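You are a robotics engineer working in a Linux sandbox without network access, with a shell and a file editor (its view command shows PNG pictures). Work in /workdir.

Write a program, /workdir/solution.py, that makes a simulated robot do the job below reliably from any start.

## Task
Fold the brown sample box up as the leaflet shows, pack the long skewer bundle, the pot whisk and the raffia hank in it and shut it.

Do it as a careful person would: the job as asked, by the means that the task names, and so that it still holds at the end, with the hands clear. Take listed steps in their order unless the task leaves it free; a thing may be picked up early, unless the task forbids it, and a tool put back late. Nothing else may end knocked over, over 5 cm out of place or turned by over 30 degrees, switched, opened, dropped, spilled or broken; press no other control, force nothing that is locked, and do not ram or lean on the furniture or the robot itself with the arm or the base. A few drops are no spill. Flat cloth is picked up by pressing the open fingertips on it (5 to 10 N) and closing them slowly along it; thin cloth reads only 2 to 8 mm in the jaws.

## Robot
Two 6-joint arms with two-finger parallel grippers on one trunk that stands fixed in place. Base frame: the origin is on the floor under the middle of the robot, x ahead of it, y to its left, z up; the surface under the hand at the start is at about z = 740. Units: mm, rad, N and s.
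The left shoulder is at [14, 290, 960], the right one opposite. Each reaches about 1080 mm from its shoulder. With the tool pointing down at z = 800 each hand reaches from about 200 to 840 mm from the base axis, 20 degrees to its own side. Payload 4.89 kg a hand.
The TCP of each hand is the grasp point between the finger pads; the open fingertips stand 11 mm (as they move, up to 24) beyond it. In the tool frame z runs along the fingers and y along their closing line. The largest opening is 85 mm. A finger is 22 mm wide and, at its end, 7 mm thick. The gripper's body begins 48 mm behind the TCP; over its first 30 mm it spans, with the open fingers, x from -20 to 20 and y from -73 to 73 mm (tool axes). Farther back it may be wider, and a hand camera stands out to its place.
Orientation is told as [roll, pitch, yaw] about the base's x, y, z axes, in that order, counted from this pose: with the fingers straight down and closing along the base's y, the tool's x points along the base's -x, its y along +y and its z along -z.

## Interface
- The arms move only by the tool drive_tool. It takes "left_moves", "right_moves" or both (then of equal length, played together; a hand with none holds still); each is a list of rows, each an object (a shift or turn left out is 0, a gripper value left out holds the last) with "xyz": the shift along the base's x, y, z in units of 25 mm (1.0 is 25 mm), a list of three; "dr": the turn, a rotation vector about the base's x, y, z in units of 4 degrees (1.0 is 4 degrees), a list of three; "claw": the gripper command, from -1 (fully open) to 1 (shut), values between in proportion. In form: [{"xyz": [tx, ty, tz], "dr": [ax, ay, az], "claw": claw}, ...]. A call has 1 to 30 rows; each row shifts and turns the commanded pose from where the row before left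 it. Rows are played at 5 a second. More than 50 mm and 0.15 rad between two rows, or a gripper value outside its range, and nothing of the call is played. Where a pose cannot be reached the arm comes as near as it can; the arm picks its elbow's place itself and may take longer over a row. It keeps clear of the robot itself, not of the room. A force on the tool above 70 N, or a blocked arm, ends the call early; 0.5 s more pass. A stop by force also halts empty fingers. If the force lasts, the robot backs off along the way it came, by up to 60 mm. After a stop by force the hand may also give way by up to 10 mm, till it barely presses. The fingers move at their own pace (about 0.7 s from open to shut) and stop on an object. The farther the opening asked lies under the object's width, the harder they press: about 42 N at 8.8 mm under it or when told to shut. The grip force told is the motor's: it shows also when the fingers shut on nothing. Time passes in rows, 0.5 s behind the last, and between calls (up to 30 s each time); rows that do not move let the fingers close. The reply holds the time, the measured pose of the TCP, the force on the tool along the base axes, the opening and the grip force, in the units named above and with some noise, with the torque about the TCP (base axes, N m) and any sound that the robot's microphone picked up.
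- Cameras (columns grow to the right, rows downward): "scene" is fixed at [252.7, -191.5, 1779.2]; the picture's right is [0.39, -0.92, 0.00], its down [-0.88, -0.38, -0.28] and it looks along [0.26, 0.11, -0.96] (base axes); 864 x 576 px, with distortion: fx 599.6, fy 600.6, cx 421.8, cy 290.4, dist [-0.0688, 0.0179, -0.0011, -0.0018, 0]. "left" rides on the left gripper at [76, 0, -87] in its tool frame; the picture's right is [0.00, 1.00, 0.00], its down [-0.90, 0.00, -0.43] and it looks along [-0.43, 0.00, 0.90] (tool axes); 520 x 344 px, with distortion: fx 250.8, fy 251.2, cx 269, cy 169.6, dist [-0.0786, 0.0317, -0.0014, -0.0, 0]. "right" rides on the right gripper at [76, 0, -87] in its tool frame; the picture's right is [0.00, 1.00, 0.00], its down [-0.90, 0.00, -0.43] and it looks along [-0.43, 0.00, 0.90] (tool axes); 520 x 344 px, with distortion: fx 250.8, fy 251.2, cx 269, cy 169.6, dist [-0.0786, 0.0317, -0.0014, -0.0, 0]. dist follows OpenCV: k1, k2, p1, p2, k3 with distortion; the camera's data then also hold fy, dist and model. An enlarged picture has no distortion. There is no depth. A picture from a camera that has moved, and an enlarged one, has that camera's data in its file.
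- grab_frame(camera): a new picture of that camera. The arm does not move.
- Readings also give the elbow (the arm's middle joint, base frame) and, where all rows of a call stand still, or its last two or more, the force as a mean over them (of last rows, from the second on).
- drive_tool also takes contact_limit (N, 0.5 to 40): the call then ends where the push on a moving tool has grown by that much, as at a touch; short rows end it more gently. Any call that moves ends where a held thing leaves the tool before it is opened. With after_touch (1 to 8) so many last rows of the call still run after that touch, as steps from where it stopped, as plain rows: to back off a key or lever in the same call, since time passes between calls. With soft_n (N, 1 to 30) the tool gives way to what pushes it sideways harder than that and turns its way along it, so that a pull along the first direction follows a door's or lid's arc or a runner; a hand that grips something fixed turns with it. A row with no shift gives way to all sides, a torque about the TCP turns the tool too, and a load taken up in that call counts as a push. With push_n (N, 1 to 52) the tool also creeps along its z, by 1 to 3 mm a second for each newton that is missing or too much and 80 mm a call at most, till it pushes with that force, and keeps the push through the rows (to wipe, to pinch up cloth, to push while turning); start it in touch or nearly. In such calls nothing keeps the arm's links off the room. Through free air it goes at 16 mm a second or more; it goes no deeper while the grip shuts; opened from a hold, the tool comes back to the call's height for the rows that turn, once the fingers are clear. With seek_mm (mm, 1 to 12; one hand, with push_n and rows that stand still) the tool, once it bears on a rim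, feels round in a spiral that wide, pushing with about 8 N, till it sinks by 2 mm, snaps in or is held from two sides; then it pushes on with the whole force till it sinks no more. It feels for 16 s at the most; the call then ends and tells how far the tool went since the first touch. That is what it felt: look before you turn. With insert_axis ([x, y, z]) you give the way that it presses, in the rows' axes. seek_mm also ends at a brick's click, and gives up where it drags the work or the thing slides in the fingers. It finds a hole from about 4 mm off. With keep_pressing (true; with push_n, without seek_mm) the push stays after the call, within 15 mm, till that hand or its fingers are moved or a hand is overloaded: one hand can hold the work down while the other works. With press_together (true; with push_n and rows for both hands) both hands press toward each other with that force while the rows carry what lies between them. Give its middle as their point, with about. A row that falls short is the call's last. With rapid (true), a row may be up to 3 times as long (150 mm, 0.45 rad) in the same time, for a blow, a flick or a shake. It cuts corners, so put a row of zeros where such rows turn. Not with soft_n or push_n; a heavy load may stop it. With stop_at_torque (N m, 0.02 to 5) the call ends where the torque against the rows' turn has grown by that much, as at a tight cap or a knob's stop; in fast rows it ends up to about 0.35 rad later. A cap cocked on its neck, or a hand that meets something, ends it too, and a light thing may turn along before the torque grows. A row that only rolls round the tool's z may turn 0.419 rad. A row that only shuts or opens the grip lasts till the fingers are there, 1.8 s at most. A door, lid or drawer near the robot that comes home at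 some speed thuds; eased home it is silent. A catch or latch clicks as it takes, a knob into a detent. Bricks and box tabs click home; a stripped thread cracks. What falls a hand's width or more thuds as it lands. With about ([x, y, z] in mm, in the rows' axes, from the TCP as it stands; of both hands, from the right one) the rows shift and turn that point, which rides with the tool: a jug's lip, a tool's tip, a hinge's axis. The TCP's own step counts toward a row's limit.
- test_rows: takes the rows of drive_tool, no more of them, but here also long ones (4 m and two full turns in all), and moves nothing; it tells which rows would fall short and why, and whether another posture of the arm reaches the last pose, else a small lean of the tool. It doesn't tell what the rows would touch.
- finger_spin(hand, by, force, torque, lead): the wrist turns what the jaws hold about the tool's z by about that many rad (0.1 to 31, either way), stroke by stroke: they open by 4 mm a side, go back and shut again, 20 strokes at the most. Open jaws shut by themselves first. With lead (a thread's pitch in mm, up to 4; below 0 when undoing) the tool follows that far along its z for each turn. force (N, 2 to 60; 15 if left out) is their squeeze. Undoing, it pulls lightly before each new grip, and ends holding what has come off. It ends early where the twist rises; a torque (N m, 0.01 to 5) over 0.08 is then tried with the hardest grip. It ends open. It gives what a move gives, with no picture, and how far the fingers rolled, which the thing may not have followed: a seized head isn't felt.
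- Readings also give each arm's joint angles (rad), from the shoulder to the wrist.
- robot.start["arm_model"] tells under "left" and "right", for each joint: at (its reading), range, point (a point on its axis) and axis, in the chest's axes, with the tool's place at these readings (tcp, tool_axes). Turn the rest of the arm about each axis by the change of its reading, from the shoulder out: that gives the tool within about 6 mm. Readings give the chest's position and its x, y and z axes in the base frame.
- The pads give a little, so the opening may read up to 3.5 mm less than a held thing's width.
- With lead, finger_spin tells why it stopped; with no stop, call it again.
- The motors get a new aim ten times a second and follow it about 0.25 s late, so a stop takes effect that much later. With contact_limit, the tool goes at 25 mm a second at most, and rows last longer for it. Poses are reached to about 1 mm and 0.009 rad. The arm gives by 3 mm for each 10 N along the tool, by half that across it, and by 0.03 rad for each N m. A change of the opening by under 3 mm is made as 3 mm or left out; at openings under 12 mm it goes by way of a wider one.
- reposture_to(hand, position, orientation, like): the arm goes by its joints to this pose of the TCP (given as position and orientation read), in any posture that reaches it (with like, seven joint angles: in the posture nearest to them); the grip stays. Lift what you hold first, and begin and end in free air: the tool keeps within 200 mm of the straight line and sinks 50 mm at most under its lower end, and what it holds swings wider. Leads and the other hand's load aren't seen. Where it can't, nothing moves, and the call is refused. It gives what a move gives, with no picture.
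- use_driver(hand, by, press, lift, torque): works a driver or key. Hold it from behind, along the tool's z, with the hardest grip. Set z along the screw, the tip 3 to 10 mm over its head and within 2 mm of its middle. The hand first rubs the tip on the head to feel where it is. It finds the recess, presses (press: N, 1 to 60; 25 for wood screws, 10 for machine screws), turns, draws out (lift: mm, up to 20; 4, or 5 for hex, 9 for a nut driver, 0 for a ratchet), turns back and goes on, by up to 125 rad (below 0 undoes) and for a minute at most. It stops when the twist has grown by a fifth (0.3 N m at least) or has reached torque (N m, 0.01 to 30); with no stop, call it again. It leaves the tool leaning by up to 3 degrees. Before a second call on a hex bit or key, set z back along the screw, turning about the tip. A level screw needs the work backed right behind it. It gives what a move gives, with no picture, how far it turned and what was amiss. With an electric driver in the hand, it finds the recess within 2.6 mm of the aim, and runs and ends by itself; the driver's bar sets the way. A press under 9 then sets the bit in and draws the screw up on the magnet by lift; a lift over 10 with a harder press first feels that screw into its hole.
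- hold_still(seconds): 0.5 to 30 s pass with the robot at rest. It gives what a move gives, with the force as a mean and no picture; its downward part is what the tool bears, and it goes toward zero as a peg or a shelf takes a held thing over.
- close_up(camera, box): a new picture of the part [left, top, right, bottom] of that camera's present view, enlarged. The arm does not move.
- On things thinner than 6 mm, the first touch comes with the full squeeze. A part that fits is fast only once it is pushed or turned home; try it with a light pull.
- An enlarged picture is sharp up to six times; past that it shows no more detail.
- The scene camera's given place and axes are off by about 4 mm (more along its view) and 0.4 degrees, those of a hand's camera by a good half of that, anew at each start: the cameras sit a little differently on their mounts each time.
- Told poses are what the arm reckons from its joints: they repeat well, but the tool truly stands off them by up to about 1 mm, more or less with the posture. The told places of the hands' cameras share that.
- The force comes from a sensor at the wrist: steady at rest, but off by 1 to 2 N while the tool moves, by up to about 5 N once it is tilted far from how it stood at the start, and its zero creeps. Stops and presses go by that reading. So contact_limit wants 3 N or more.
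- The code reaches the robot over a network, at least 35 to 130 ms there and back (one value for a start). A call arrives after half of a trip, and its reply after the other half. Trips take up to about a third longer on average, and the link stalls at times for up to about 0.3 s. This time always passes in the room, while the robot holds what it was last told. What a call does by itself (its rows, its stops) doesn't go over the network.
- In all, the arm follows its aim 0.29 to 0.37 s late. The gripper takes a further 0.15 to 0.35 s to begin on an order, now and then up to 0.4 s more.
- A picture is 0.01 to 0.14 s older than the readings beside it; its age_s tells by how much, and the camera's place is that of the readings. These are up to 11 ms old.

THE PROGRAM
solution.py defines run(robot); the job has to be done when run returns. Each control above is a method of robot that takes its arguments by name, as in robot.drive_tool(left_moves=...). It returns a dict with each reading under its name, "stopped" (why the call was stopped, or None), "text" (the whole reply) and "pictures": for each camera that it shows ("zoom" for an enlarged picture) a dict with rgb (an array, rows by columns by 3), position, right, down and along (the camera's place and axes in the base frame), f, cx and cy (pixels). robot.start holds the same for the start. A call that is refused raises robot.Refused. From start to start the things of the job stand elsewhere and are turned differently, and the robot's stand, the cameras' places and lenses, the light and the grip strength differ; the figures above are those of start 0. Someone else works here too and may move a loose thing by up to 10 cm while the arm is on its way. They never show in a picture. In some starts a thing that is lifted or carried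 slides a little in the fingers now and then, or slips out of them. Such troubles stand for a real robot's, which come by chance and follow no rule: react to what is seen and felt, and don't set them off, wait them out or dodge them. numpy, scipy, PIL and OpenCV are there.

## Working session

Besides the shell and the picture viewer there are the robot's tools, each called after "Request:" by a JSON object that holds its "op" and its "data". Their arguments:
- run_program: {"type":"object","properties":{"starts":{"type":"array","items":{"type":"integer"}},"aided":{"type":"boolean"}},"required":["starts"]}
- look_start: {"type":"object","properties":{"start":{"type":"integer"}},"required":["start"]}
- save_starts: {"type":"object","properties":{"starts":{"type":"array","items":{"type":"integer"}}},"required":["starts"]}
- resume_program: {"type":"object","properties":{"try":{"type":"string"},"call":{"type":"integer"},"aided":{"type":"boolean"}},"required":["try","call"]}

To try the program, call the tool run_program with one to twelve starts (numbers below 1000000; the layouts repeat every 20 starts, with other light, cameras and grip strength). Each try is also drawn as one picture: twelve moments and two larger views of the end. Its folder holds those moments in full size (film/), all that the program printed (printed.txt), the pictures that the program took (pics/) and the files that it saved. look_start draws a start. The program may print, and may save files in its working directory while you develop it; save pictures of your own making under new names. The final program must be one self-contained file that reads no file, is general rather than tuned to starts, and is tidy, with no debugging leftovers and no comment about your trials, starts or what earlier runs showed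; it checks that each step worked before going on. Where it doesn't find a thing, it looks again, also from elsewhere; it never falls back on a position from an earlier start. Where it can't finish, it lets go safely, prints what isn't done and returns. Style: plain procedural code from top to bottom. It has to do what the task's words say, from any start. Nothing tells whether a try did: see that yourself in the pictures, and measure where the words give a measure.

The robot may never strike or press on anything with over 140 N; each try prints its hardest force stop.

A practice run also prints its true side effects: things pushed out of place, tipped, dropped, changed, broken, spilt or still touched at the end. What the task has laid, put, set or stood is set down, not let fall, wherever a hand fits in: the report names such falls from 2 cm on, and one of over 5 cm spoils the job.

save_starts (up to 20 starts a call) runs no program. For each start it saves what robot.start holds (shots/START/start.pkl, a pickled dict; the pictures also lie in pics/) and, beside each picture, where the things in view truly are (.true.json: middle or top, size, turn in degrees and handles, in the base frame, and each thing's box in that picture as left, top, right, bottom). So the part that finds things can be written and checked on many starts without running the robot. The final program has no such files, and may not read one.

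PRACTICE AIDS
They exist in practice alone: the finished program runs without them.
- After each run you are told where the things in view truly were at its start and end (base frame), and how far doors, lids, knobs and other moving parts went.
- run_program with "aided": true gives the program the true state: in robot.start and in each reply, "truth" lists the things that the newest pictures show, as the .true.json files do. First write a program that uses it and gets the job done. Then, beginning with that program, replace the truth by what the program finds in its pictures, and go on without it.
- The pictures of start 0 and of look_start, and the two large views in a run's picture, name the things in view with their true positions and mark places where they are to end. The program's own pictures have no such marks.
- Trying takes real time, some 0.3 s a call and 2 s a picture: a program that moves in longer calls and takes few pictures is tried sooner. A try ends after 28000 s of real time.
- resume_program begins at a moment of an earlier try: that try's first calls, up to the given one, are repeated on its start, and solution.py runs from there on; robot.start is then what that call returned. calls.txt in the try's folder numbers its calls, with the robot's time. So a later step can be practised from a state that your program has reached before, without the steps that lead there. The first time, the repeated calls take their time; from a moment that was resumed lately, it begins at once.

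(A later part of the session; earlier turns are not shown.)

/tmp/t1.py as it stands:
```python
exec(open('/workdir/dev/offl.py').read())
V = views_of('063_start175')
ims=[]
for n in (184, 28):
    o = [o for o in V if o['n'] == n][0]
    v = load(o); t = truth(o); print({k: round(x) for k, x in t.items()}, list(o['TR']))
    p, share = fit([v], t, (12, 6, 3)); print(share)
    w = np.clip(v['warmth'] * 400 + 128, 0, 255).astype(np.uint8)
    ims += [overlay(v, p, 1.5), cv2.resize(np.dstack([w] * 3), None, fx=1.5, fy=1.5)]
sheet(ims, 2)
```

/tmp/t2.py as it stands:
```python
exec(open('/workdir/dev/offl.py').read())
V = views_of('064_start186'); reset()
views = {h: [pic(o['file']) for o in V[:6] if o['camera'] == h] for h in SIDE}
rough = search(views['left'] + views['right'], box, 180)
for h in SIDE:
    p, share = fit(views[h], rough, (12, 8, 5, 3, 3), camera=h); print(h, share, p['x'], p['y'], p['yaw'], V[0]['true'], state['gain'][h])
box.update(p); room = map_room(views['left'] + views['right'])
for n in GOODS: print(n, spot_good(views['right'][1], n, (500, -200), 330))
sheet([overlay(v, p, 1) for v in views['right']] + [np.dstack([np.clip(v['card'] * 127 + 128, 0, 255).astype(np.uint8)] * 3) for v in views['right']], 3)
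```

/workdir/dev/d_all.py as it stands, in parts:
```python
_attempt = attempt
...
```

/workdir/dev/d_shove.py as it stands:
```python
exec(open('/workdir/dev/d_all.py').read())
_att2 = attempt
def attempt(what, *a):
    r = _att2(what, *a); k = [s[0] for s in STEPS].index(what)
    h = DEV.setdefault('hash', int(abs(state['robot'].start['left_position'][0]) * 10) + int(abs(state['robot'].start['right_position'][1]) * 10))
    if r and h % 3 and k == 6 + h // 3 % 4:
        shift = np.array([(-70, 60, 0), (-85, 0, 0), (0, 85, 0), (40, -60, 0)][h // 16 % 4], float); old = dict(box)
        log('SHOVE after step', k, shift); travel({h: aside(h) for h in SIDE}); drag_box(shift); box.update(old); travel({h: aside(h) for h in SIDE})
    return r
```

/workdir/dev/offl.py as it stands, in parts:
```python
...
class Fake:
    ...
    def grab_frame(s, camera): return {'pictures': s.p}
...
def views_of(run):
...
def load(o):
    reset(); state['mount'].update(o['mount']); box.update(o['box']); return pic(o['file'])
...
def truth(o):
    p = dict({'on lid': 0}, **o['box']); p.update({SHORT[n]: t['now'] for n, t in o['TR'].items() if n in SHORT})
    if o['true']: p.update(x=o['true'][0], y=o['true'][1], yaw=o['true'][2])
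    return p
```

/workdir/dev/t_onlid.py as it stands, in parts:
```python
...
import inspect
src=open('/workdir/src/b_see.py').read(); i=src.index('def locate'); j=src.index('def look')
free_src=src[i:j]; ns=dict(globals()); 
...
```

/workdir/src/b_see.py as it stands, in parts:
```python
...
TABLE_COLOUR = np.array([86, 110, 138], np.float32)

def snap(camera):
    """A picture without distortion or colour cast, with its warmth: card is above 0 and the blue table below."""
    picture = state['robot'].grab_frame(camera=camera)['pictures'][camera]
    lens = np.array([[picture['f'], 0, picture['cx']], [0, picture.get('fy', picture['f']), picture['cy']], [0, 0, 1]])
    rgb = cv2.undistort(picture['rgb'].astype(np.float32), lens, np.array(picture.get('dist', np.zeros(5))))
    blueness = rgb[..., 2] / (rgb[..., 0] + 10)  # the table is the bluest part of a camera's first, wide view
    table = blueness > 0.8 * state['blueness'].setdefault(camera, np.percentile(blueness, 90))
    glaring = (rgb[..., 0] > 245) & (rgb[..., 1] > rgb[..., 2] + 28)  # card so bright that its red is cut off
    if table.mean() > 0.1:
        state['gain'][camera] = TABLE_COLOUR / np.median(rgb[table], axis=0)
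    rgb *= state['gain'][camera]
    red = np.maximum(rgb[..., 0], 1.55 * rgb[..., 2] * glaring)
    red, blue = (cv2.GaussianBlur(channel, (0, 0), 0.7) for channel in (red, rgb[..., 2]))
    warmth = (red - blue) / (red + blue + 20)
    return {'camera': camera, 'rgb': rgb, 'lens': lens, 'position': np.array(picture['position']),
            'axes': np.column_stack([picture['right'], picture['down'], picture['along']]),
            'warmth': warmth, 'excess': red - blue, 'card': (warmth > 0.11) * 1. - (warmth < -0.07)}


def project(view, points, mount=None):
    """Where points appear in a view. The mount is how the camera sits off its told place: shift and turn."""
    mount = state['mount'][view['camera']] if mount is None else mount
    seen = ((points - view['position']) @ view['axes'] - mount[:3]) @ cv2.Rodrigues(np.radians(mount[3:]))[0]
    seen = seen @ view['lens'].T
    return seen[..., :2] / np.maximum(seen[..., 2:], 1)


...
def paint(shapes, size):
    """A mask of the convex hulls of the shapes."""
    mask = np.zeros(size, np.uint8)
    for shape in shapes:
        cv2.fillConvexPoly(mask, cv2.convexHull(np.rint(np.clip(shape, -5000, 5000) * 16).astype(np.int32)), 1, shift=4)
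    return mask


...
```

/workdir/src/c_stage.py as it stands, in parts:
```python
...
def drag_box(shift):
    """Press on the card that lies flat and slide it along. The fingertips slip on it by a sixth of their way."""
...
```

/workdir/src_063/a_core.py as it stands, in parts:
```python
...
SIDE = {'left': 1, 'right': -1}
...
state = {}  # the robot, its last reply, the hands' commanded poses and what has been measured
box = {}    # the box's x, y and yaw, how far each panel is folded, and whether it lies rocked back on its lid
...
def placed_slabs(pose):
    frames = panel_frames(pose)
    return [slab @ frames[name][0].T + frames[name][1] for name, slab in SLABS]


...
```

View /workdir/v/m.png

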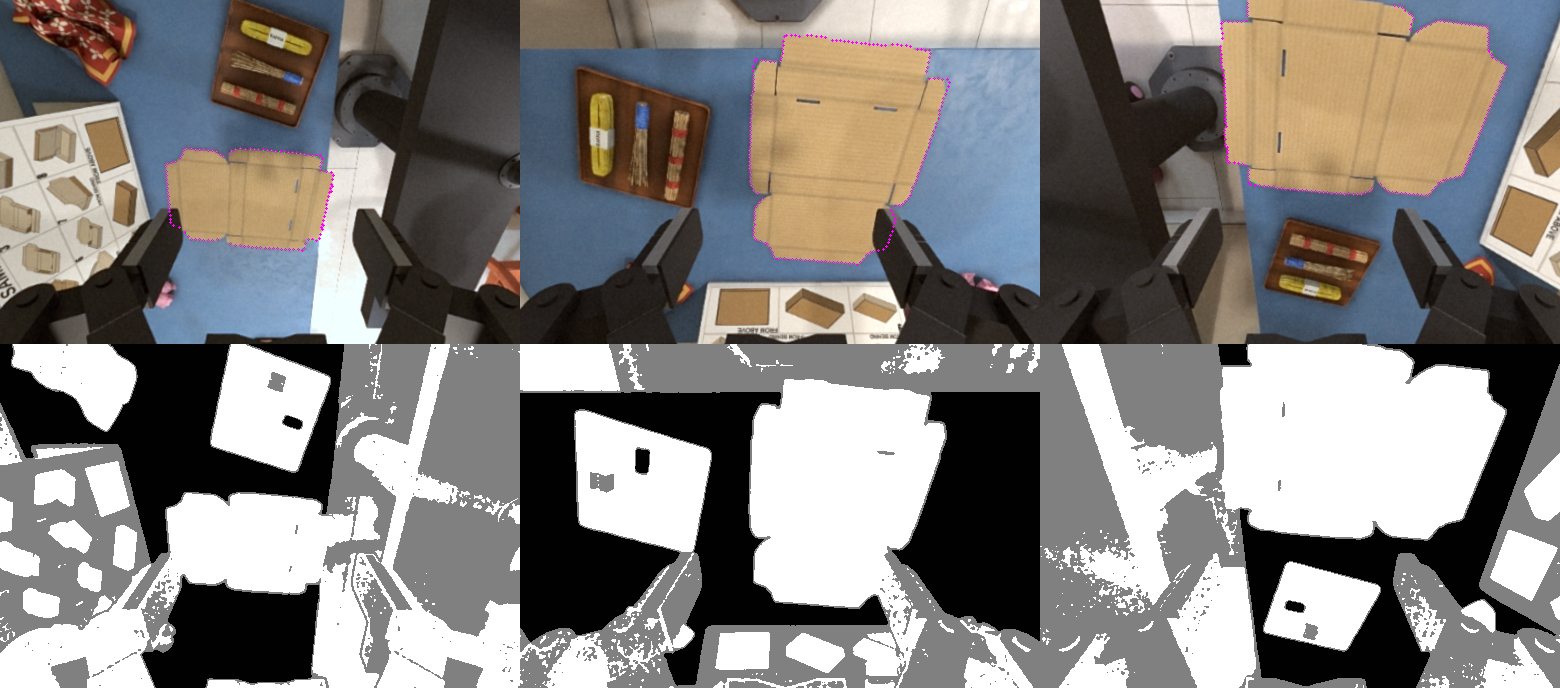

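```bash
cd /workdir; cat > /tmp/t3.py <<'E'
exec(open('/workdir/dev/offl.py').read())
for run in ('064_start175', '064_start186', '049_start103', '059_start158', '054_start135'):
    V = views_of(run); I = {c: [] for c in SIDE}; O = {c: [] for c in SIDE}
    for o in V[::2] + V[1:8:2]:
        if not o['true'] or o['box'].get('on lid'): continue
        v = load(o); t = truth(o); g = state['gain'][o['camera']]; raw = v['rgb'] / g
        m = paint([project(v, s) for s in placed_slabs(t)], v['card'].shape); inside = cv2.erode(m, np.ones((7, 7))) > 0; outside = cv2.dilate(m, np.ones((9, 9))) == 0
        clip = raw[..., 0] > 245; r = v['rgb'][..., 1] / (v['rgb'][..., 2] + 1e-3)
        I[o['camera']] += list(r[clip & inside][::7]); O[o['camera']] += list(r[clip & outside][::7])
    for c in SIDE:
        print(run, c, 'card', len(I[c]), np.percentile(I[c], [1, 5, 25, 50]) if I[c] else '', 'other', len(O[c]), np.percentile(O[c], [50, 75, 90, 97]) if O[c] else '')
E
python3 /tmp/t3.py
```

```text
064_start175 left card 45902 [1.12 1.18 1.27 1.3 ] other 53656 [0.96 0.97 1.01 1.16]
064_start175 right card 5388 [1.25 1.29 1.31 1.33] other 18786 [1.02 1.03 1.04 1.05]
064_start186 left card 0  other 4155 [1.01 1.05 1.06 1.06]
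064_start186 right card 0  other 6693 [1.04 1.05 1.06 1.07]
049_start103 left card 1585 [1.31 1.34 1.36 1.37] other 31075 [1.02 1.03 1.05 1.06]
049_start103 right card 448 [1.27 1.44 1.97 2.4 ] other 6874 [1.02 1.04 1.05 1.07]
059_start158 left card 1527 [1.29 1.3  1.31 1.32] other 12636 [0.89 1.03 1.04 1.07]
059_start158 right card 8426 [1.23 1.3  1.33 1.34] other 29148 [1.01 1.03 1.05 1.23]
054_start135 left card 20252 [1.27 1.29 1.32 1.34] other 59592 [1.01 1.04 1.06 1.08]
054_start135 right card 1543 [1.13 1.28 1.32 1.34] other 17661 [1.02 1.04 1.06 1.96]
```

```bash
cd /workdir; python3 - <<'E'
p='src/b_see.py'; s=open(p).read()
old=s[s.index("def snap"):s.index("    warmth = (red - blue)")]
new='''def balance(camera, rgb):
    """Take out a camera's colour cast by the table, which is the bluest part of its first, wide view."""
    blueness = rgb[..., 2] / (rgb[..., 0] + 10)
    table = blueness > 0.8 * state['blueness'].setdefault(camera, np.percentile(blueness, 90))
    if table.mean() > 0.1:
        state['gain'][camera] = TABLE_COLOUR / np.median(rgb[table], axis=0)
    return rgb * state['gain'][camera]


def snap(camera):
    """A picture without distortion or colour cast, with its warmth: card is above 0 and the blue table below."""
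    picture = state['robot'].grab_frame(camera=camera)['pictures'][camera]
    lens = np.array([[picture['f'], 0, picture['cx']], [0, picture.get('fy', picture['f']), picture['cy']], [0, 0, 1]])
    raw = cv2.undistort(picture['rgb'].astype(np.float32), lens, np.array(picture.get('dist', np.zeros(5))))
    rgb = balance(camera, raw)
    red, green, blue = cv2.split(rgb)
    glaring = (raw[..., 0] > 245) & (green > 1.1 * blue)  # card so bright that its red is cut off
    red, blue = (cv2.GaussianBlur(colour, (0, 0), 0.7) for colour in (np.maximum(red, 1.55 * blue * glaring), blue))
'''
s=s.replace(old,new); open(p,'w').write(s)
p='dev/d_shove.py'; s=open(p).read()
s=s.replace("drag_box(shift); box.update(old);", "_att2('shove', drag_box, shift) if 0 else _attempt('shove', drag_box, shift); box.update(old);").replace("_att2('shove', drag_box, shift) if 0 else ", ""); open(p,'w').write(s)
E
python3 /tmp/t2.py; python3 /tmp/t1.py | tail -1; python3 dev/dry.py 480 145 | tail -1; python3 build.py dev/d_shove.py
```

```text
left 0.9673366834170855 467.9077844404655 124.36683127871295 -95.53529754913413 (np.float64(468.0), np.float64(125.0), -96.00000000000001, 0, 2) [0.91 0.92 0.92]
right 0.9274193548387096 468.7395142511991 124.57136270860653 -95.71650335472177 (np.float64(468.0), np.float64(125.0), -96.00000000000001, 0, 2) [1.05 1.46 1.75]
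skewer bundle (array([ 493., -149.,  740.]), np.int64(342))
pot whisk (array([ 472., -203.,  740.]), np.int64(342))
raffia hank (array([ 454., -261.,  740.]), np.int64(342))
0.9781021897810219
time 680 (reach limit 817)
1356 lines
```

Request:
{"op": "run_program", "data": {"starts": [186,175,167,5006,3011,4003,1000,1017,3014,1014,2168,4001], "aided": true}}

```text
start 186: the program ran to its end; ended at 879 s after 358 calls; force stops 0; side effects: none; picture: runs/071_start186/film.png
truly, at the start (base frame, mm): brown sample box middle [468.0, 125.0, 741.0], turned -96.0 degrees; long skewer bundle middle [491.0, -149.0, 755.0], turned 162.0 degrees; brown sample box inside top [470.0, 125.0, 743.0], turned -96.0 degrees; pot whisk middle [471.0, -206.0, 753.0], turned 162.0 degrees; raffia hank middle [454.0, -264.0, 753.0], turned 162.0 degrees; napkin middle [845.0, -300.0, 767.0], its own corners [[844.0, -337.0, 740.0], [894.0, -298.0, 741.0], [812.0, -174.0, 749.0], [744.0, -282.0, 740.0]], 22% lying open; brown sample box back wall middle [556.0, 116.0, 741.0], turned to -0.0 degrees (shut 90.0, open 0.0); brown sample box left back ear middle [568.0, 246.0, 741.0], turned to 0.0 degrees (shut 90.0, open 0.0); brown sample box left side middle [481.0, 255.0, 741.0], turned to 0.0 degrees (shut 90.0, open 0.0); brown sample box lid middle [639.0, 108.0, 741.0], turned to 0.0 degrees (shut 90.0, open 0.0); brown sample box left lid wing middle [653.0, 228.0, 741.0], turned to 0.0 degrees (shut 90.0, open 0.0); brown sample box front wall middle [380.0, 134.0, 741.0], turned to -0.0 degrees (shut 90.0, open 0.0); brown sample box left front ear middle [392.0, 263.0, 741.0], turned to 0.0 degrees (shut 90.0, open 0.0); brown sample box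 right back ear middle [542.0, -13.0, 741.0], turned to 0.0 degrees (shut 90.0, open 0.0); brown sample box wall top middle [358.0, 136.0, 741.0], turned to -0.0 degrees (shut 90.0, open 0.0); brown sample box right side middle [455.0, -5.0, 741.0], turned to 0.0 degrees (shut 90.0, open 0.0)
truly, at the end (base frame, mm): brown sample box middle [517.0, 150.0, 741.0], turned -4.0 degrees; brown sample box inside top [517.0, 151.0, 743.0], turned -4.0 degrees; brown sample box wall top middle [513.0, 84.0, 779.0], turned to 91.6 degrees (shut 90.0, open 0.0); brown sample box front wall middle [513.0, 80.0, 761.0], turned to 89.2 degrees (shut 90.0, open 0.0); brown sample box lid flap middle [513.0, 92.0, 764.0], turned to 85.7 degrees (shut 90.0, open 0.0); brown sample box inner wall middle [513.0, 88.0, 761.0], turned to 87.3 degrees (shut 90.0, open 0.0); brown sample box back wall middle [522.0, 220.0, 761.0], turned to 86.7 degrees (shut 90.0, open 0.0); goods tray middle [472.0, -206.0, 746.0], turned 162.0 degrees; brown sample box lid middle [517.0, 157.0, 779.0], turned to 93.5 degrees (shut 90.0, open 0.0); brown sample box left lid wing middle [411.0, 161.0, 765.0], turned to 93.4 degrees (shut 90.0, open 0.0); brown sample box left side middle [406.0, 157.0, 761.0], turned to 90.3 degrees (shut 90.0, open 0.0); brown sample box right side middle [628.0, 142.0, 761.0], turned to 90.2 degrees (shut 90.0, open 0.0); pink t-shirt middle [867.0, 401.0, 772.0], its own corners (two of the hem, then the upper outer ends) [[946.0, 405.0, 741.0], [874.0, 397.0, 741.0], [818.0, 499.0, 741.0], [922.0, 324.0, 741.0]], the middle of its top edge [783.0, 423.0, 745.0], 21% lying open
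truly, parts that move: brown sample box back wall turns from 90 (shut) to 0 (open) degrees: -0 at the start, -0.1 to 90.9 on the way, 86.7 at the end; brown sample box left back ear turns from 90 (shut) to 0 (open) degrees: 0 at the start, -78.9 to 172 on the way, 89.3 at the end; brown sample box left side turns from 90 (shut) to 0 (open) degrees: 0 at the start, 0 to 161.1 on the way, 90.3 at the end; brown sample box lid turns from 90 (shut) to 0 (open) degrees: 0 at the start, -0.2 to 93.7 on the way, 93.5 at the end; brown sample box left lid wing turns from 90 (shut) to 0 (open) degrees: 0 at the start, 0 to 162.5 on the way, 93.4 at the end; brown sample box front wall turns from 90 (shut) to 0 (open) degrees: -0 at the start, -0 to 90.7 on the way, 89.2 at the end; brown sample box left front ear turns from 90 (shut) to 0 (open) degrees: 0 at the start, -78.9 to 172 on the way, 89.5 at the end; brown sample box right back ear turns from 90 (shut) to 0 (open) degrees: 0 at the start, -78.9 to 172 on the way, 89.3 at the end
The box is folded, packed and shut.

start 175: the program ran to its end; ended at 911 s after 372 calls; force stops 0; side effects: none; picture: runs/071_start175/film.png
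truly, at the start (base frame, mm): brown sample box middle [547.0, 204.0, 741.0], turned 63.0 degrees; long skewer bundle middle [583.0, -247.0, 755.0], turned 86.0 degrees; brown sample box inside top [546.0, 205.0, 743.0], turned 63.0 degrees; pot whisk middle [523.0, -241.0, 753.0], turned 86.0 degrees; raffia hank middle [463.0, -239.0, 753.0], turned 86.0 degrees; brown sample box front wall middle [626.0, 165.0, 741.0], turned to -0.0 degrees (shut 90.0, open 0.0); brown sample box wall top middle [646.0, 155.0, 741.0], turned to -0.0 degrees (shut 90.0, open 0.0); brown sample box right front ear middle [686.0, 281.0, 741.0], turned to 0.0 degrees (shut 90.0, open 0.0); brown sample box inner wall middle [666.0, 145.0, 741.0], turned to 0.0 degrees (shut 90.0, open 0.0); brown sample box right side middle [606.0, 321.0, 741.0], turned to 0.0 degrees (shut 90.0, open 0.0); napkin middle [795.0, -300.0, 767.0], its own corners [[794.0, -336.0, 740.0], [844.0, -298.0, 741.0], [762.0, -173.0, 749.0], [694.0, -282.0, 740.0]], 22% lying open; brown sample box back wall middle [469.0, 244.0, 741.0], turned to -0.0 degrees (shut 90.0, open 0.0); brown sample box right back ear middle [528.0, 360.0, 741.0], turned to 0.0 degrees (shut 90.0, open 0.0); leaflet middle [846.0, 54.0, 873.0], turned -85.0 degrees; brown sample box left front ear middle [569.0, 48.0, 741.0], turned to 0.0 degrees (shut 90.0, open 0.0); brown sample box left side middle [489.0, 88.0, 741.0], turned to 0.0 degrees (shut 90.0, open 0.0)
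truly, at the end (base frame, mm): brown sample box middle [488.0, 138.0, 741.0], turned -1.0 degrees; brown sample box inside top [488.0, 140.0, 743.0], turned -1.0 degrees; brown sample box wall top middle [487.0, 72.0, 780.0], turned to 90.6 degrees (shut 90.0, open 0.0); brown sample box front wall middle [487.0, 69.0, 761.0], turned to 89.2 degrees (shut 90.0, open 0.0); brown sample box lid flap middle [487.0, 80.0, 766.0], turned to 86.1 degrees (shut 90.0, open 0.0); brown sample box inner wall middle [487.0, 76.0, 761.0], turned to 88.3 degrees (shut 90.0, open 0.0); brown sample box back wall middle [490.0, 208.0, 761.0], turned to 86.6 degrees (shut 90.0, open 0.0); brown sample box lid middle [489.0, 145.0, 780.0], turned to 92.9 degrees (shut 90.0, open 0.0); goods tray middle [523.0, -243.0, 746.0], turned 86.0 degrees; brown sample box left lid wing middle [383.0, 145.0, 766.0], turned to 95.7 degrees (shut 90.0, open 0.0); brown sample box left side middle [377.0, 140.0, 761.0], turned to 90.9 degrees (shut 90.0, open 0.0); brown sample box right side middle [600.0, 136.0, 761.0], turned to 89.5 degrees (shut 90.0, open 0.0); pink t-shirt middle [817.0, 401.0, 772.0], its own corners (two of the hem, then the upper outer ends) [[896.0, 406.0, 741.0], [824.0, 397.0, 741.0], [768.0, 499.0, 741.0], [872.0, 324.0, 741.0]], the middle of its top edge [733.0, 423.0, 745.0], 21% lying open; leaflet middle [846.0, 54.0, 873.0], turned -85.0 degrees
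truly, parts that move: brown sample box front wall turns from 90 (shut) to 0 (open) degrees: -0 at the start, -0 to 90.8 on the way, 89.2 at the end; brown sample box wall top turns from 90 (shut) to 0 (open) degrees: -0 at the start, -0 to 98.6 on the way, 90.6 at the end; brown sample box right front ear turns from 90 (shut) to 0 (open) degrees: 0 at the start, -78 to 172 on the way, 89.5 at the end; brown sample box inner wall turns from 90 (shut) to 0 (open) degrees: 0 at the start, 0 to 110 on the way, 88.3 at the end; brown sample box right side turns from 90 (shut) to 0 (open) degrees: 0 at the start, 0 to 160.4 on the way, 89.5 at the end; brown sample box back wall turns from 90 (shut) to 0 (open) degrees: -0 at the start, -0.1 to 91.2 on the way, 86.6 at the end; brown sample box right back ear turns from 90 (shut) to 0 (open) degrees: 0 at the start, -78 to 172 on the way, 89.4 at the end; brown sample box left front ear turns from 90 (shut) to 0 (open) degrees: 0 at the start, -78.9 to 172 on the way, 89.5 at the end
The box is folded, packed and shut.

start 167: the program ran to its end; ended at 918 s after 365 calls; force stops 0; side effects: none; picture: runs/071_start167/film.png
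truly, at the start (base frame, mm): brown sample box middle [512.0, 115.0, 741.0], turned -91.0 degrees; long skewer bundle middle [465.0, -303.0, 755.0], turned -83.0 degrees; brown sample box inside top [514.0, 115.0, 743.0], turned -91.0 degrees; pot whisk middle [525.0, -297.0, 753.0], turned -83.0 degrees; raffia hank middle [584.0, -289.0, 753.0], turned -83.0 degrees; goods tray middle [524.0, -296.0, 746.0], turned -83.0 degrees; brown sample box back wall middle [600.0, 114.0, 741.0], turned to -0.0 degrees (shut 90.0, open 0.0); brown sample box front wall middle [424.0, 116.0, 741.0], turned to -0.0 degrees (shut 90.0, open 0.0); brown sample box left side middle [513.0, 246.0, 741.0], turned to 0.0 degrees (shut 90.0, open 0.0); brown sample box left back ear middle [601.0, 245.0, 741.0], turned to 0.0 degrees (shut 90.0, open 0.0); brown sample box lid middle [683.0, 114.0, 741.0], turned to 0.0 degrees (shut 90.0, open 0.0); brown sample box right side middle [511.0, -16.0, 741.0], turned to 0.0 degrees (shut 90.0, open 0.0); brown sample box wall top middle [402.0, 116.0, 741.0], turned to -0.0 degrees (shut 90.0, open 0.0); brown sample box right back ear middle [598.0, -16.0, 741.0], turned to 0.0 degrees (shut 90.0, open 0.0); brown sample box inner wall middle [380.0, 116.0, 741.0], turned to 0.0 degrees (shut 90.0, open 0.0); brown sample box left front ear middle [424.0, 246.0, 741.0], turned to 0.0 degrees (shut 90.0, open 0.0)
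truly, at the end (base frame, mm): brown sample box middle [518.0, 154.0, 741.0], turned -3.0 degrees; brown sample box inside top [518.0, 156.0, 743.0], turned -3.0 degrees; brown sample box wall top middle [515.0, 88.0, 779.0], turned to 91.4 degrees (shut 90.0, open 0.0); brown sample box front wall middle [515.0, 85.0, 761.0], turned to 89.2 degrees (shut 90.0, open 0.0); brown sample box lid flap middle [515.0, 96.0, 766.0], turned to 86.1 degrees (shut 90.0, open 0.0); brown sample box inner wall middle [515.0, 92.0, 761.0], turned to 87.6 degrees (shut 90.0, open 0.0); brown sample box back wall middle [522.0, 224.0, 761.0], turned to 86.6 degrees (shut 90.0, open 0.0); brown sample box lid middle [519.0, 161.0, 780.0], turned to 92.9 degrees (shut 90.0, open 0.0); brown sample box left lid wing middle [413.0, 164.0, 766.0], turned to 96.5 degrees (shut 90.0, open 0.0); brown sample box left side middle [407.0, 160.0, 761.0], turned to 89.8 degrees (shut 90.0, open 0.0); brown sample box right side middle [629.0, 148.0, 761.0], turned to 90.2 degrees (shut 90.0, open 0.0); goods tray middle [524.0, -296.0, 746.0], turned -83.0 degrees; pink t-shirt middle [867.0, 351.0, 772.0], its own corners (two of the hem, then the upper outer ends) [[946.0, 356.0, 741.0], [874.0, 347.0, 741.0], [818.0, 449.0, 741.0], [922.0, 274.0, 741.0]], the middle of its top edge [783.0, 373.0, 745.0], 21% lying open; leaflet middle [884.0, 5.0, 873.0], turned -90.0 degrees
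truly, parts that move: brown sample box back wall turns from 90 (shut) to 0 (open) degrees: -0 at the start, -0.1 to 91.1 on the way, 86.6 at the end; brown sample box front wall turns from 90 (shut) to 0 (open) degrees: -0 at the start, -0 to 90.8 on the way, 89.2 at the end; brown sample box left side turns from 90 (shut) to 0 (open) degrees: 0 at the start, 0 to 161.1 on the way, 89.8 at the end; brown sample box left back ear turns from 90 (shut) to 0 (open) degrees: 0 at the start, -78.9 to 172 on the way, 89.2 at the end; brown sample box lid turns from 90 (shut) to 0 (open) degrees: 0 at the start, 0 to 93.2 on the way, 92.9 at the end; brown sample box right side turns from 90 (shut) to 0 (open) degrees: 0 at the start, 0 to 160.8 on the way, 90.2 at the end; brown sample box wall top turns from 90 (shut) to 0 (open) degrees: -0 at the start, -0 to 98.2 on the way, 91.4 at the end; brown sample box right back ear turns from 90 (shut) to 0 (open) degrees: 0 at the start, -78.9 to 172 on the way, 89.3 at the end
The box is folded, packed and shut.

start 5006: the program ran to its end; ended at 934 s after 376 calls; force stops 0; side effects: none; picture: runs/071_start5006/film.png
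truly, at the start (base frame, mm): brown sample box middle [468.0, 125.0, 741.0], turned -96.0 degrees; long skewer bundle middle [491.0, -149.0, 755.0], turned 162.0 degrees; brown sample box inside top [470.0, 125.0, 743.0], turned -96.0 degrees; pot whisk middle [471.0, -206.0, 753.0], turned 162.0 degrees; raffia hank middle [454.0, -263.0, 753.0], turned 162.0 degrees; brown sample box back wall middle [556.0, 117.0, 741.0], turned to -0.0 degrees (shut 90.0, open 0.0); brown sample box lid middle [638.0, 108.0, 741.0], turned to 0.0 degrees (shut 90.0, open 0.0); brown sample box left back ear middle [568.0, 246.0, 741.0], turned to 0.0 degrees (shut 90.0, open 0.0); brown sample box right back ear middle [542.0, -13.0, 741.0], turned to 0.0 degrees (shut 90.0, open 0.0); brown sample box left side middle [481.0, 255.0, 741.0], turned to 0.0 degrees (shut 90.0, open 0.0); brown sample box left lid wing middle [653.0, 229.0, 741.0], turned to 0.0 degrees (shut 90.0, open 0.0); brown sample box right side middle [455.0, -5.0, 741.0], turned to 0.0 degrees (shut 90.0, open 0.0); brown sample box right lid wing middle [629.0, -12.0, 741.0], turned to 0.0 degrees (shut 90.0, open 0.0); brown sample box front wall middle [380.0, 134.0, 741.0], turned to -0.0 degrees (shut 90.0, open 0.0); brown sample box lid flap middle [717.0, 101.0, 741.0], turned to 0.0 degrees (shut 90.0, open 0.0); brown sample box wall top middle [358.0, 136.0, 741.0], turned to -0.0 degrees (shut 90.0, open 0.0)
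truly, at the end (base frame, mm): brown sample box middle [522.0, 151.0, 741.0], turned -3.0 degrees; brown sample box inside top [522.0, 153.0, 743.0], turned -3.0 degrees; brown sample box wall top middle [518.0, 85.0, 779.0], turned to 91.3 degrees (shut 90.0, open 0.0); brown sample box front wall middle [518.0, 82.0, 761.0], turned to 89.2 degrees (shut 90.0, open 0.0); brown sample box lid flap middle [518.0, 93.0, 767.0], turned to 86.6 degrees (shut 90.0, open 0.0); brown sample box inner wall middle [518.0, 89.0, 761.0], turned to 87.6 degrees (shut 90.0, open 0.0); brown sample box back wall middle [526.0, 221.0, 761.0], turned to 86.6 degrees (shut 90.0, open 0.0); goods tray middle [472.0, -206.0, 746.0], turned 162.0 degrees; brown sample box lid middle [522.0, 158.0, 781.0], turned to 92.3 degrees (shut 90.0, open 0.0); brown sample box left lid wing middle [417.0, 162.0, 767.0], turned to 97.0 degrees (shut 90.0, open 0.0); brown sample box left side middle [410.0, 158.0, 761.0], turned to 89.9 degrees (shut 90.0, open 0.0); brown sample box right side middle [633.0, 144.0, 761.0], turned to 89.9 degrees (shut 90.0, open 0.0); pink t-shirt middle [867.0, 401.0, 772.0], its own corners (two of the hem, then the upper outer ends) [[946.0, 406.0, 741.0], [874.0, 397.0, 741.0], [818.0, 499.0, 741.0], [922.0, 324.0, 741.0]], the middle of its top edge [783.0, 423.0, 745.0], 21% lying open
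truly, parts that move: brown sample box back wall turns from 90 (shut) to 0 (open) degrees: -0 at the start, -0.1 to 91.1 on the way, 86.6 at the end; brown sample box lid turns from 90 (shut) to 0 (open) degrees: 0 at the start, -0.6 to 93 on the way, 92.3 at the end; brown sample box left back ear turns from 90 (shut) to 0 (open) degrees: 0 at the start, -78.9 to 172 on the way, 89.2 at the end; brown sample box right back ear turns from 90 (shut) to 0 (open) degrees: 0 at the start, -78.9 to 172 on the way, 89.5 at the end; brown sample box left side turns from 90 (shut) to 0 (open) degrees: 0 at the start, 0 to 161.3 on the way, 89.9 at the end; brown sample box left lid wing turns from 90 (shut) to 0 (open) degrees: 0 at the start, 0 to 168.9 on the way, 97 at the end; brown sample box right side turns from 90 (shut) to 0 (open) degrees: 0 at the start, 0 to 160.7 on the way, 89.9 at the end; brown sample box right lid wing turns from 90 (shut) to 0 (open) degrees: 0 at the start, 0 to 162.1 on the way, 93 at the end
The box is folded, packed and shut.

start 3011: the program ran to its end; ended at 900 s after 372 calls; force stops 0; side effects: none; picture: runs/071_start3011/film.png
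truly, at the start (base frame, mm): brown sample box middle [421.0, 89.0, 741.0], turned -106.0 degrees; long skewer bundle middle [443.0, -369.0, 755.0], turned 42.0 degrees; brown sample box inside top [422.0, 89.0, 743.0], turned -106.0 degrees; pot whisk middle [403.0, -324.0, 753.0], turned 42.0 degrees; raffia hank middle [362.0, -280.0, 753.0], turned 42.0 degrees; leaflet middle [805.0, 0.0, 873.0], turned -93.0 degrees; brown sample box lid flap middle [662.0, 22.0, 741.0], turned to 0.0 degrees (shut 90.0, open 0.0); brown sample box lid middle [586.0, 44.0, 741.0], turned to 0.0 degrees (shut 90.0, open 0.0); brown sample box left lid wing middle [621.0, 159.0, 741.0], turned to 0.0 degrees (shut 90.0, open 0.0); goods tray middle [402.0, -325.0, 746.0], turned 42.0 degrees; brown sample box right lid wing middle [556.0, -74.0, 741.0], turned to 0.0 degrees (shut 90.0, open 0.0); brown sample box back wall middle [506.0, 66.0, 741.0], turned to -0.0 degrees (shut 90.0, open 0.0); brown sample box left back ear middle [540.0, 192.0, 741.0], turned to 0.0 degrees (shut 90.0, open 0.0); brown sample box right back ear middle [470.0, -60.0, 741.0], turned to 0.0 degrees (shut 90.0, open 0.0); brown sample box left side middle [456.0, 215.0, 741.0], turned to 0.0 degrees (shut 90.0, open 0.0); brown sample box right side middle [386.0, -37.0, 741.0], turned to 0.0 degrees (shut 90.0, open 0.0)
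truly, at the end (base frame, mm): brown sample box middle [457.0, 172.0, 741.0], turned -3.0 degrees; brown sample box inside top [457.0, 173.0, 743.0], turned -3.0 degrees; brown sample box wall top middle [454.0, 106.0, 779.0], turned to 93.6 degrees (shut 90.0, open 0.0); brown sample box front wall middle [453.0, 102.0, 761.0], turned to 89.2 degrees (shut 90.0, open 0.0); brown sample box lid flap middle [454.0, 114.0, 763.0], turned to 85.4 degrees (shut 90.0, open 0.0); brown sample box inner wall middle [454.0, 109.0, 761.0], turned to 85.4 degrees (shut 90.0, open 0.0); brown sample box back wall middle [460.0, 242.0, 761.0], turned to 86.7 degrees (shut 90.0, open 0.0); brown sample box lid middle [457.0, 179.0, 779.0], turned to 93.8 degrees (shut 90.0, open 0.0); brown sample box left lid wing middle [352.0, 181.0, 765.0], turned to 96.9 degrees (shut 90.0, open 0.0); brown sample box left side middle [345.0, 177.0, 761.0], turned to 90.5 degrees (shut 90.0, open 0.0); brown sample box right side middle [568.0, 167.0, 761.0], turned to 90.1 degrees (shut 90.0, open 0.0); pink t-shirt middle [767.0, 351.0, 772.0], its own corners (two of the hem, then the upper outer ends) [[846.0, 356.0, 741.0], [774.0, 347.0, 741.0], [718.0, 449.0, 741.0], [822.0, 274.0, 741.0]], the middle of its top edge [683.0, 373.0, 745.0], 21% lying open; goods tray middle [402.0, -325.0, 746.0], turned 42.0 degrees; leaflet middle [805.0, 0.0, 873.0], turned -93.0 degrees
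truly, parts that move: brown sample box lid flap turns from 90 (shut) to 0 (open) degrees: 0 at the start, 0 to 126.6 on the way, 85.4 at the end; brown sample box lid turns from 90 (shut) to 0 (open) degrees: 0 at the start, -0.3 to 93.8 on the way, 93.8 at the end; brown sample box left lid wing turns from 90 (shut) to 0 (open) degrees: 0 at the start, 0 to 168.8 on the way, 96.9 at the end; brown sample box right lid wing turns from 90 (shut) to 0 (open) degrees: 0 at the start, 0 to 167 on the way, 96 at the end; brown sample box back wall turns from 90 (shut) to 0 (open) degrees: -0 at the start, -0.1 to 91 on the way, 86.7 at the end; brown sample box left back ear turns from 90 (shut) to 0 (open) degrees: 0 at the start, -78.9 to 172 on the way, 89.3 at the end; brown sample box right back ear turns from 90 (shut) to 0 (open) degrees: 0 at the start, -78.8 to 172 on the way, 89.2 at the end; brown sample box left side turns from 90 (shut) to 0 (open) degrees: 0 at the start, 0 to 161.3 on the way, 90.5 at the end
The box is folded, packed and shut.

start 4003: the program ran to its end; ended at 893 s after 364 calls; force stops 0; side effects: none; picture: runs/071_start4003/film.png
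truly, at the start (base frame, mm): brown sample box middle [473.0, 103.0, 741.0], turned -116.0 degrees; long skewer bundle middle [494.0, -312.0, 755.0], turned -49.0 degrees; brown sample box inside top [474.0, 102.0, 743.0], turned -116.0 degrees; pot whisk middle [541.0, -274.0, 753.0], turned -49.0 degrees; raffia hank middle [585.0, -234.0, 753.0], turned -49.0 degrees; brown sample box left back ear middle [608.0, 182.0, 741.0], turned to 0.0 degrees (shut 90.0, open 0.0); brown sample box left side middle [530.0, 221.0, 741.0], turned to 0.0 degrees (shut 90.0, open 0.0); brown sample box back wall middle [552.0, 65.0, 741.0], turned to -0.0 degrees (shut 90.0, open 0.0); brown sample box left lid wing middle [682.0, 136.0, 741.0], turned to 0.0 degrees (shut 90.0, open 0.0); goods tray middle [540.0, -273.0, 746.0], turned -49.0 degrees; brown sample box left front ear middle [449.0, 259.0, 741.0], turned to 0.0 degrees (shut 90.0, open 0.0); brown sample box lid middle [627.0, 28.0, 741.0], turned to 0.0 degrees (shut 90.0, open 0.0); brown sample box front wall middle [393.0, 142.0, 741.0], turned to -0.0 degrees (shut 90.0, open 0.0); brown sample box wall top middle [373.0, 151.0, 741.0], turned to -0.0 degrees (shut 90.0, open 0.0); brown sample box inner wall middle [353.0, 161.0, 741.0], turned to -0.0 degrees (shut 90.0, open 0.0); brown sample box lid flap middle [698.0, -6.0, 741.0], turned to 0.0 degrees (shut 90.0, open 0.0)
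truly, at the end (base frame, mm): brown sample box middle [536.0, 132.0, 741.0], turned -4.0 degrees; brown sample box inside top [537.0, 134.0, 743.0], turned -4.0 degrees; brown sample box wall top middle [532.0, 66.0, 780.0], turned to 90.1 degrees (shut 90.0, open 0.0); brown sample box front wall middle [532.0, 63.0, 761.0], turned to 89.2 degrees (shut 90.0, open 0.0); brown sample box lid flap middle [533.0, 74.0, 766.0], turned to 86.4 degrees (shut 90.0, open 0.0); brown sample box back wall middle [541.0, 202.0, 761.0], turned to 86.6 degrees (shut 90.0, open 0.0); brown sample box inner wall middle [532.0, 70.0, 761.0], turned to 88.8 degrees (shut 90.0, open 0.0); brown sample box left back ear middle [451.0, 204.0, 760.0], turned to 89.3 degrees (shut 90.0, open 0.0); brown sample box lid middle [537.0, 139.0, 780.0], turned to 92.6 degrees (shut 90.0, open 0.0); goods tray middle [540.0, -273.0, 746.0], turned -49.0 degrees; brown sample box left lid wing middle [431.0, 143.0, 766.0], turned to 93.1 degrees (shut 90.0, open 0.0); brown sample box left side middle [425.0, 139.0, 761.0], turned to 90.1 degrees (shut 90.0, open 0.0); brown sample box right side middle [647.0, 125.0, 761.0], turned to 91.5 degrees (shut 90.0, open 0.0); pink t-shirt middle [867.0, 401.0, 772.0], its own corners (two of the hem, then the upper outer ends) [[946.0, 405.0, 741.0], [874.0, 397.0, 741.0], [818.0, 499.0, 741.0], [922.0, 324.0, 741.0]], the middle of its top edge [783.0, 423.0, 745.0], 21% lying open
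truly, parts that move: brown sample box left back ear turns from 90 (shut) to 0 (open) degrees: 0 at the start, -78.9 to 172 on the way, 89.3 at the end; brown sample box left side turns from 90 (shut) to 0 (open) degrees: 0 at the start, 0 to 160.9 on the way, 90.1 at the end; brown sample box back wall turns from 90 (shut) to 0 (open) degrees: -0 at the start, -0.1 to 90.9 on the way, 86.6 at the end; brown sample box left lid wing turns from 90 (shut) to 0 (open) degrees: 0 at the start, 0 to 162.3 on the way, 93.1 at the end; brown sample box left front ear turns from 90 (shut) to 0 (open) degrees: 0 at the start, -78.9 to 172 on the way, 89.5 at the end; brown sample box lid turns from 90 (shut) to 0 (open) degrees: 0 at the start, -0.2 to 93 on the way, 92.6 at the end; brown sample box front wall turns from 90 (shut) to 0 (open) degrees: -0 at the start, -0 to 90.7 on the way, 89.2 at the end; brown sample box wall top turns from 90 (shut) to 0 (open) degrees: -0 at the start, -0 to 98 on the way, 90.1 at the end
The box is folded, packed and shut.

start 1000: the program ran to its end; ended at 807 s after 340 calls; force stops 0; side effects: none; picture: runs/071_start1000/film.png
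truly, at the start (base frame, mm): brown sample box middle [534.0, 144.0, 741.0], turned 2.0 degrees; long skewer bundle middle [497.0, -311.0, 755.0], turned 41.0 degrees; brown sample box inside top [534.0, 145.0, 743.0], turned 2.0 degrees; pot whisk middle [459.0, -264.0, 753.0], turned 41.0 degrees; raffia hank middle [419.0, -220.0, 753.0], turned 41.0 degrees; brown sample box right back ear middle [661.0, 236.0, 741.0], turned to 0.0 degrees (shut 90.0, open 0.0); brown sample box right lid wing middle [649.0, 321.0, 741.0], turned to 0.0 degrees (shut 90.0, open 0.0); brown sample box right side middle [664.0, 148.0, 741.0], turned to 0.0 degrees (shut 90.0, open 0.0); brown sample box back wall middle [531.0, 232.0, 741.0], turned to -0.0 degrees (shut 90.0, open 0.0); leaflet middle [829.0, 49.0, 873.0], turned -92.0 degrees; goods tray middle [458.0, -265.0, 746.0], turned 41.0 degrees; brown sample box lid middle [528.0, 315.0, 741.0], turned to 0.0 degrees (shut 90.0, open 0.0); pink t-shirt middle [817.0, 401.0, 772.0], its own corners (two of the hem, then the upper outer ends) [[896.0, 406.0, 741.0], [824.0, 397.0, 741.0], [768.0, 499.0, 741.0], [872.0, 324.0, 741.0]], the middle of its top edge [733.0, 423.0, 745.0], 21% lying open; brown sample box right front ear middle [667.0, 59.0, 741.0], turned to 0.0 degrees (shut 90.0, open 0.0); napkin middle [795.0, -300.0, 767.0], its own corners [[794.0, -336.0, 740.0], [844.0, -298.0, 741.0], [762.0, -173.0, 749.0], [694.0, -282.0, 740.0]], 22% lying open; brown sample box lid flap middle [525.0, 393.0, 741.0], turned to 0.0 degrees (shut 90.0, open 0.0)
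truly, at the end (base frame, mm): brown sample box inside top [491.0, 166.0, 743.0], turned -1.0 degrees; brown sample box wall top middle [490.0, 98.0, 779.0], turned to 91.8 degrees (shut 90.0, open 0.0); brown sample box front wall middle [490.0, 95.0, 761.0], turned to 89.2 degrees (shut 90.0, open 0.0); brown sample box lid flap middle [490.0, 107.0, 764.0], turned to 85.5 degrees (shut 90.0, open 0.0); brown sample box inner wall middle [490.0, 102.0, 761.0], turned to 87.1 degrees (shut 90.0, open 0.0); brown sample box back wall middle [492.0, 235.0, 761.0], turned to 86.7 degrees (shut 90.0, open 0.0); brown sample box lid middle [491.0, 172.0, 779.0], turned to 93.6 degrees (shut 90.0, open 0.0); goods tray middle [458.0, -265.0, 746.0], turned 41.0 degrees; brown sample box left lid wing middle [386.0, 171.0, 765.0], turned to 96.5 degrees (shut 90.0, open 0.0); brown sample box left side middle [380.0, 166.0, 761.0], turned to 90.9 degrees (shut 90.0, open 0.0); brown sample box right side middle [603.0, 163.0, 761.0], turned to 89.7 degrees (shut 90.0, open 0.0); pink t-shirt middle [817.0, 401.0, 772.0], its own corners (two of the hem, then the upper outer ends) [[896.0, 406.0, 741.0], [824.0, 397.0, 741.0], [768.0, 499.0, 741.0], [872.0, 324.0, 741.0]], the middle of its top edge [733.0, 423.0, 745.0], 21% lying open; leaflet middle [829.0, 49.0, 873.0], turned -92.0 degrees
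truly, parts that move: brown sample box right back ear turns from 90 (shut) to 0 (open) degrees: 0 at the start, -78.7 to 172 on the way, 89.3 at the end; brown sample box right lid wing turns from 90 (shut) to 0 (open) degrees: 0 at the start, 0 to 162.4 on the way, 93.1 at the end; brown sample box right side turns from 90 (shut) to 0 (open) degrees: 0 at the start, 0 to 160.6 on the way, 89.7 at the end; brown sample box back wall turns from 90 (shut) to 0 (open) degrees: -0 at the start, -0.1 to 91.1 on the way, 86.7 at the end; brown sample box lid turns from 90 (shut) to 0 (open) degrees: 0 at the start, -0.2 to 93.6 on the way, 93.6 at the end; brown sample box right front ear turns from 90 (shut) to 0 (open) degrees: 0 at the start, -78.7 to 172 on the way, 89.5 at the end; brown sample box lid flap turns from 90 (shut) to 0 (open) degrees: 0 at the start, 0 to 127.5 on the way, 85.5 at the end; brown sample box left side turns from 90 (shut) to 0 (open) degrees: 0 at the start, 0 to 161.4 on the way, 90.9 at the end
The box is folded, packed and shut.

start 1017: the program ran to its end; ended at 893 s after 360 calls; force stops 0; side effects: none; picture: runs/071_start1017/film.png
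truly, at the start (base frame, mm): brown sample box middle [468.0, 42.0, 741.0], turned -95.0 degrees; long skewer bundle middle [510.0, -238.0, 755.0], turned -92.0 degrees; brown sample box inside top [470.0, 42.0, 743.0], turned -95.0 degrees; pot whisk middle [570.0, -241.0, 753.0], turned -92.0 degrees; raffia hank middle [630.0, -242.0, 753.0], turned -92.0 degrees; brown sample box lid middle [638.0, 26.0, 741.0], turned to -0.0 degrees (shut 90.0, open 0.0); brown sample box left lid wing middle [652.0, 147.0, 741.0], turned to 0.0 degrees (shut 90.0, open 0.0); brown sample box back wall middle [556.0, 34.0, 741.0], turned to -0.0 degrees (shut 90.0, open 0.0); brown sample box left back ear middle [567.0, 164.0, 741.0], turned to 0.0 degrees (shut 90.0, open 0.0); brown sample box lid flap middle [717.0, 19.0, 741.0], turned to 0.0 degrees (shut 90.0, open 0.0); brown sample box right lid wing middle [630.0, -94.0, 741.0], turned to 0.0 degrees (shut 90.0, open 0.0); brown sample box left side middle [480.0, 172.0, 741.0], turned to 0.0 degrees (shut 90.0, open 0.0); brown sample box right back ear middle [543.0, -96.0, 741.0], turned to 0.0 degrees (shut 90.0, open 0.0); leaflet middle [907.0, 47.0, 873.0], turned -88.0 degrees; goods tray middle [570.0, -240.0, 746.0], turned -92.0 degrees; brown sample box right side middle [456.0, -88.0, 741.0], turned to 0.0 degrees (shut 90.0, open 0.0)
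truly, at the end (base frame, mm): brown sample box middle [517.0, 155.0, 741.0], turned -4.0 degrees; brown sample box inside top [517.0, 157.0, 743.0], turned -4.0 degrees; brown sample box wall top middle [513.0, 89.0, 780.0], turned to 90.3 degrees (shut 90.0, open 0.0); brown sample box front wall middle [513.0, 86.0, 761.0], turned to 89.2 degrees (shut 90.0, open 0.0); brown sample box lid flap middle [513.0, 98.0, 767.0], turned to 86.5 degrees (shut 90.0, open 0.0); brown sample box back wall middle [521.0, 225.0, 761.0], turned to 86.6 degrees (shut 90.0, open 0.0); brown sample box inner wall middle [513.0, 93.0, 761.0], turned to 88.7 degrees (shut 90.0, open 0.0); brown sample box lid middle [517.0, 162.0, 781.0], turned to 92.4 degrees (shut 90.0, open 0.0); goods tray middle [570.0, -240.0, 746.0], turned -92.0 degrees; brown sample box left lid wing middle [412.0, 166.0, 767.0], turned to 95.8 degrees (shut 90.0, open 0.0); brown sample box left side middle [406.0, 162.0, 761.0], turned to 91.1 degrees (shut 90.0, open 0.0); brown sample box right side middle [628.0, 148.0, 761.0], turned to 90.4 degrees (shut 90.0, open 0.0); pink t-shirt middle [867.0, 401.0, 772.0], its own corners (two of the hem, then the upper outer ends) [[946.0, 406.0, 741.0], [874.0, 397.0, 741.0], [818.0, 499.0, 741.0], [922.0, 324.0, 741.0]], the middle of its top edge [783.0, 423.0, 745.0], 21% lying open
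truly, parts that move: brown sample box lid turns from 90 (shut) to 0 (open) degrees: -0 at the start, -0.2 to 93 on the way, 92.4 at the end; brown sample box left lid wing turns from 90 (shut) to 0 (open) degrees: 0 at the start, 0 to 167 on the way, 95.8 at the end; brown sample box back wall turns from 90 (shut) to 0 (open) degrees: -0 at the start, -0.1 to 91 on the way, 86.6 at the end; brown sample box left back ear turns from 90 (shut) to 0 (open) degrees: 0 at the start, -78.9 to 172 on the way, 89.3 at the end; brown sample box lid flap turns from 90 (shut) to 0 (open) degrees: 0 at the start, 0 to 132.8 on the way, 86.5 at the end; brown sample box right lid wing turns from 90 (shut) to 0 (open) degrees: 0 at the start, 0 to 164.8 on the way, 94.6 at the end; brown sample box left side turns from 90 (shut) to 0 (open) degrees: 0 at the start, 0 to 161.2 on the way, 91.1 at the end; brown sample box right back ear turns from 90 (shut) to 0 (open) degrees: 0 at the start, -78.9 to 172 on the way, 89.3 at the end
The box is folded, packed and shut.

start 3014: the program ran to its end; ended at 903 s after 372 calls; force stops 0; side effects: none; picture: runs/071_start3014/film.png
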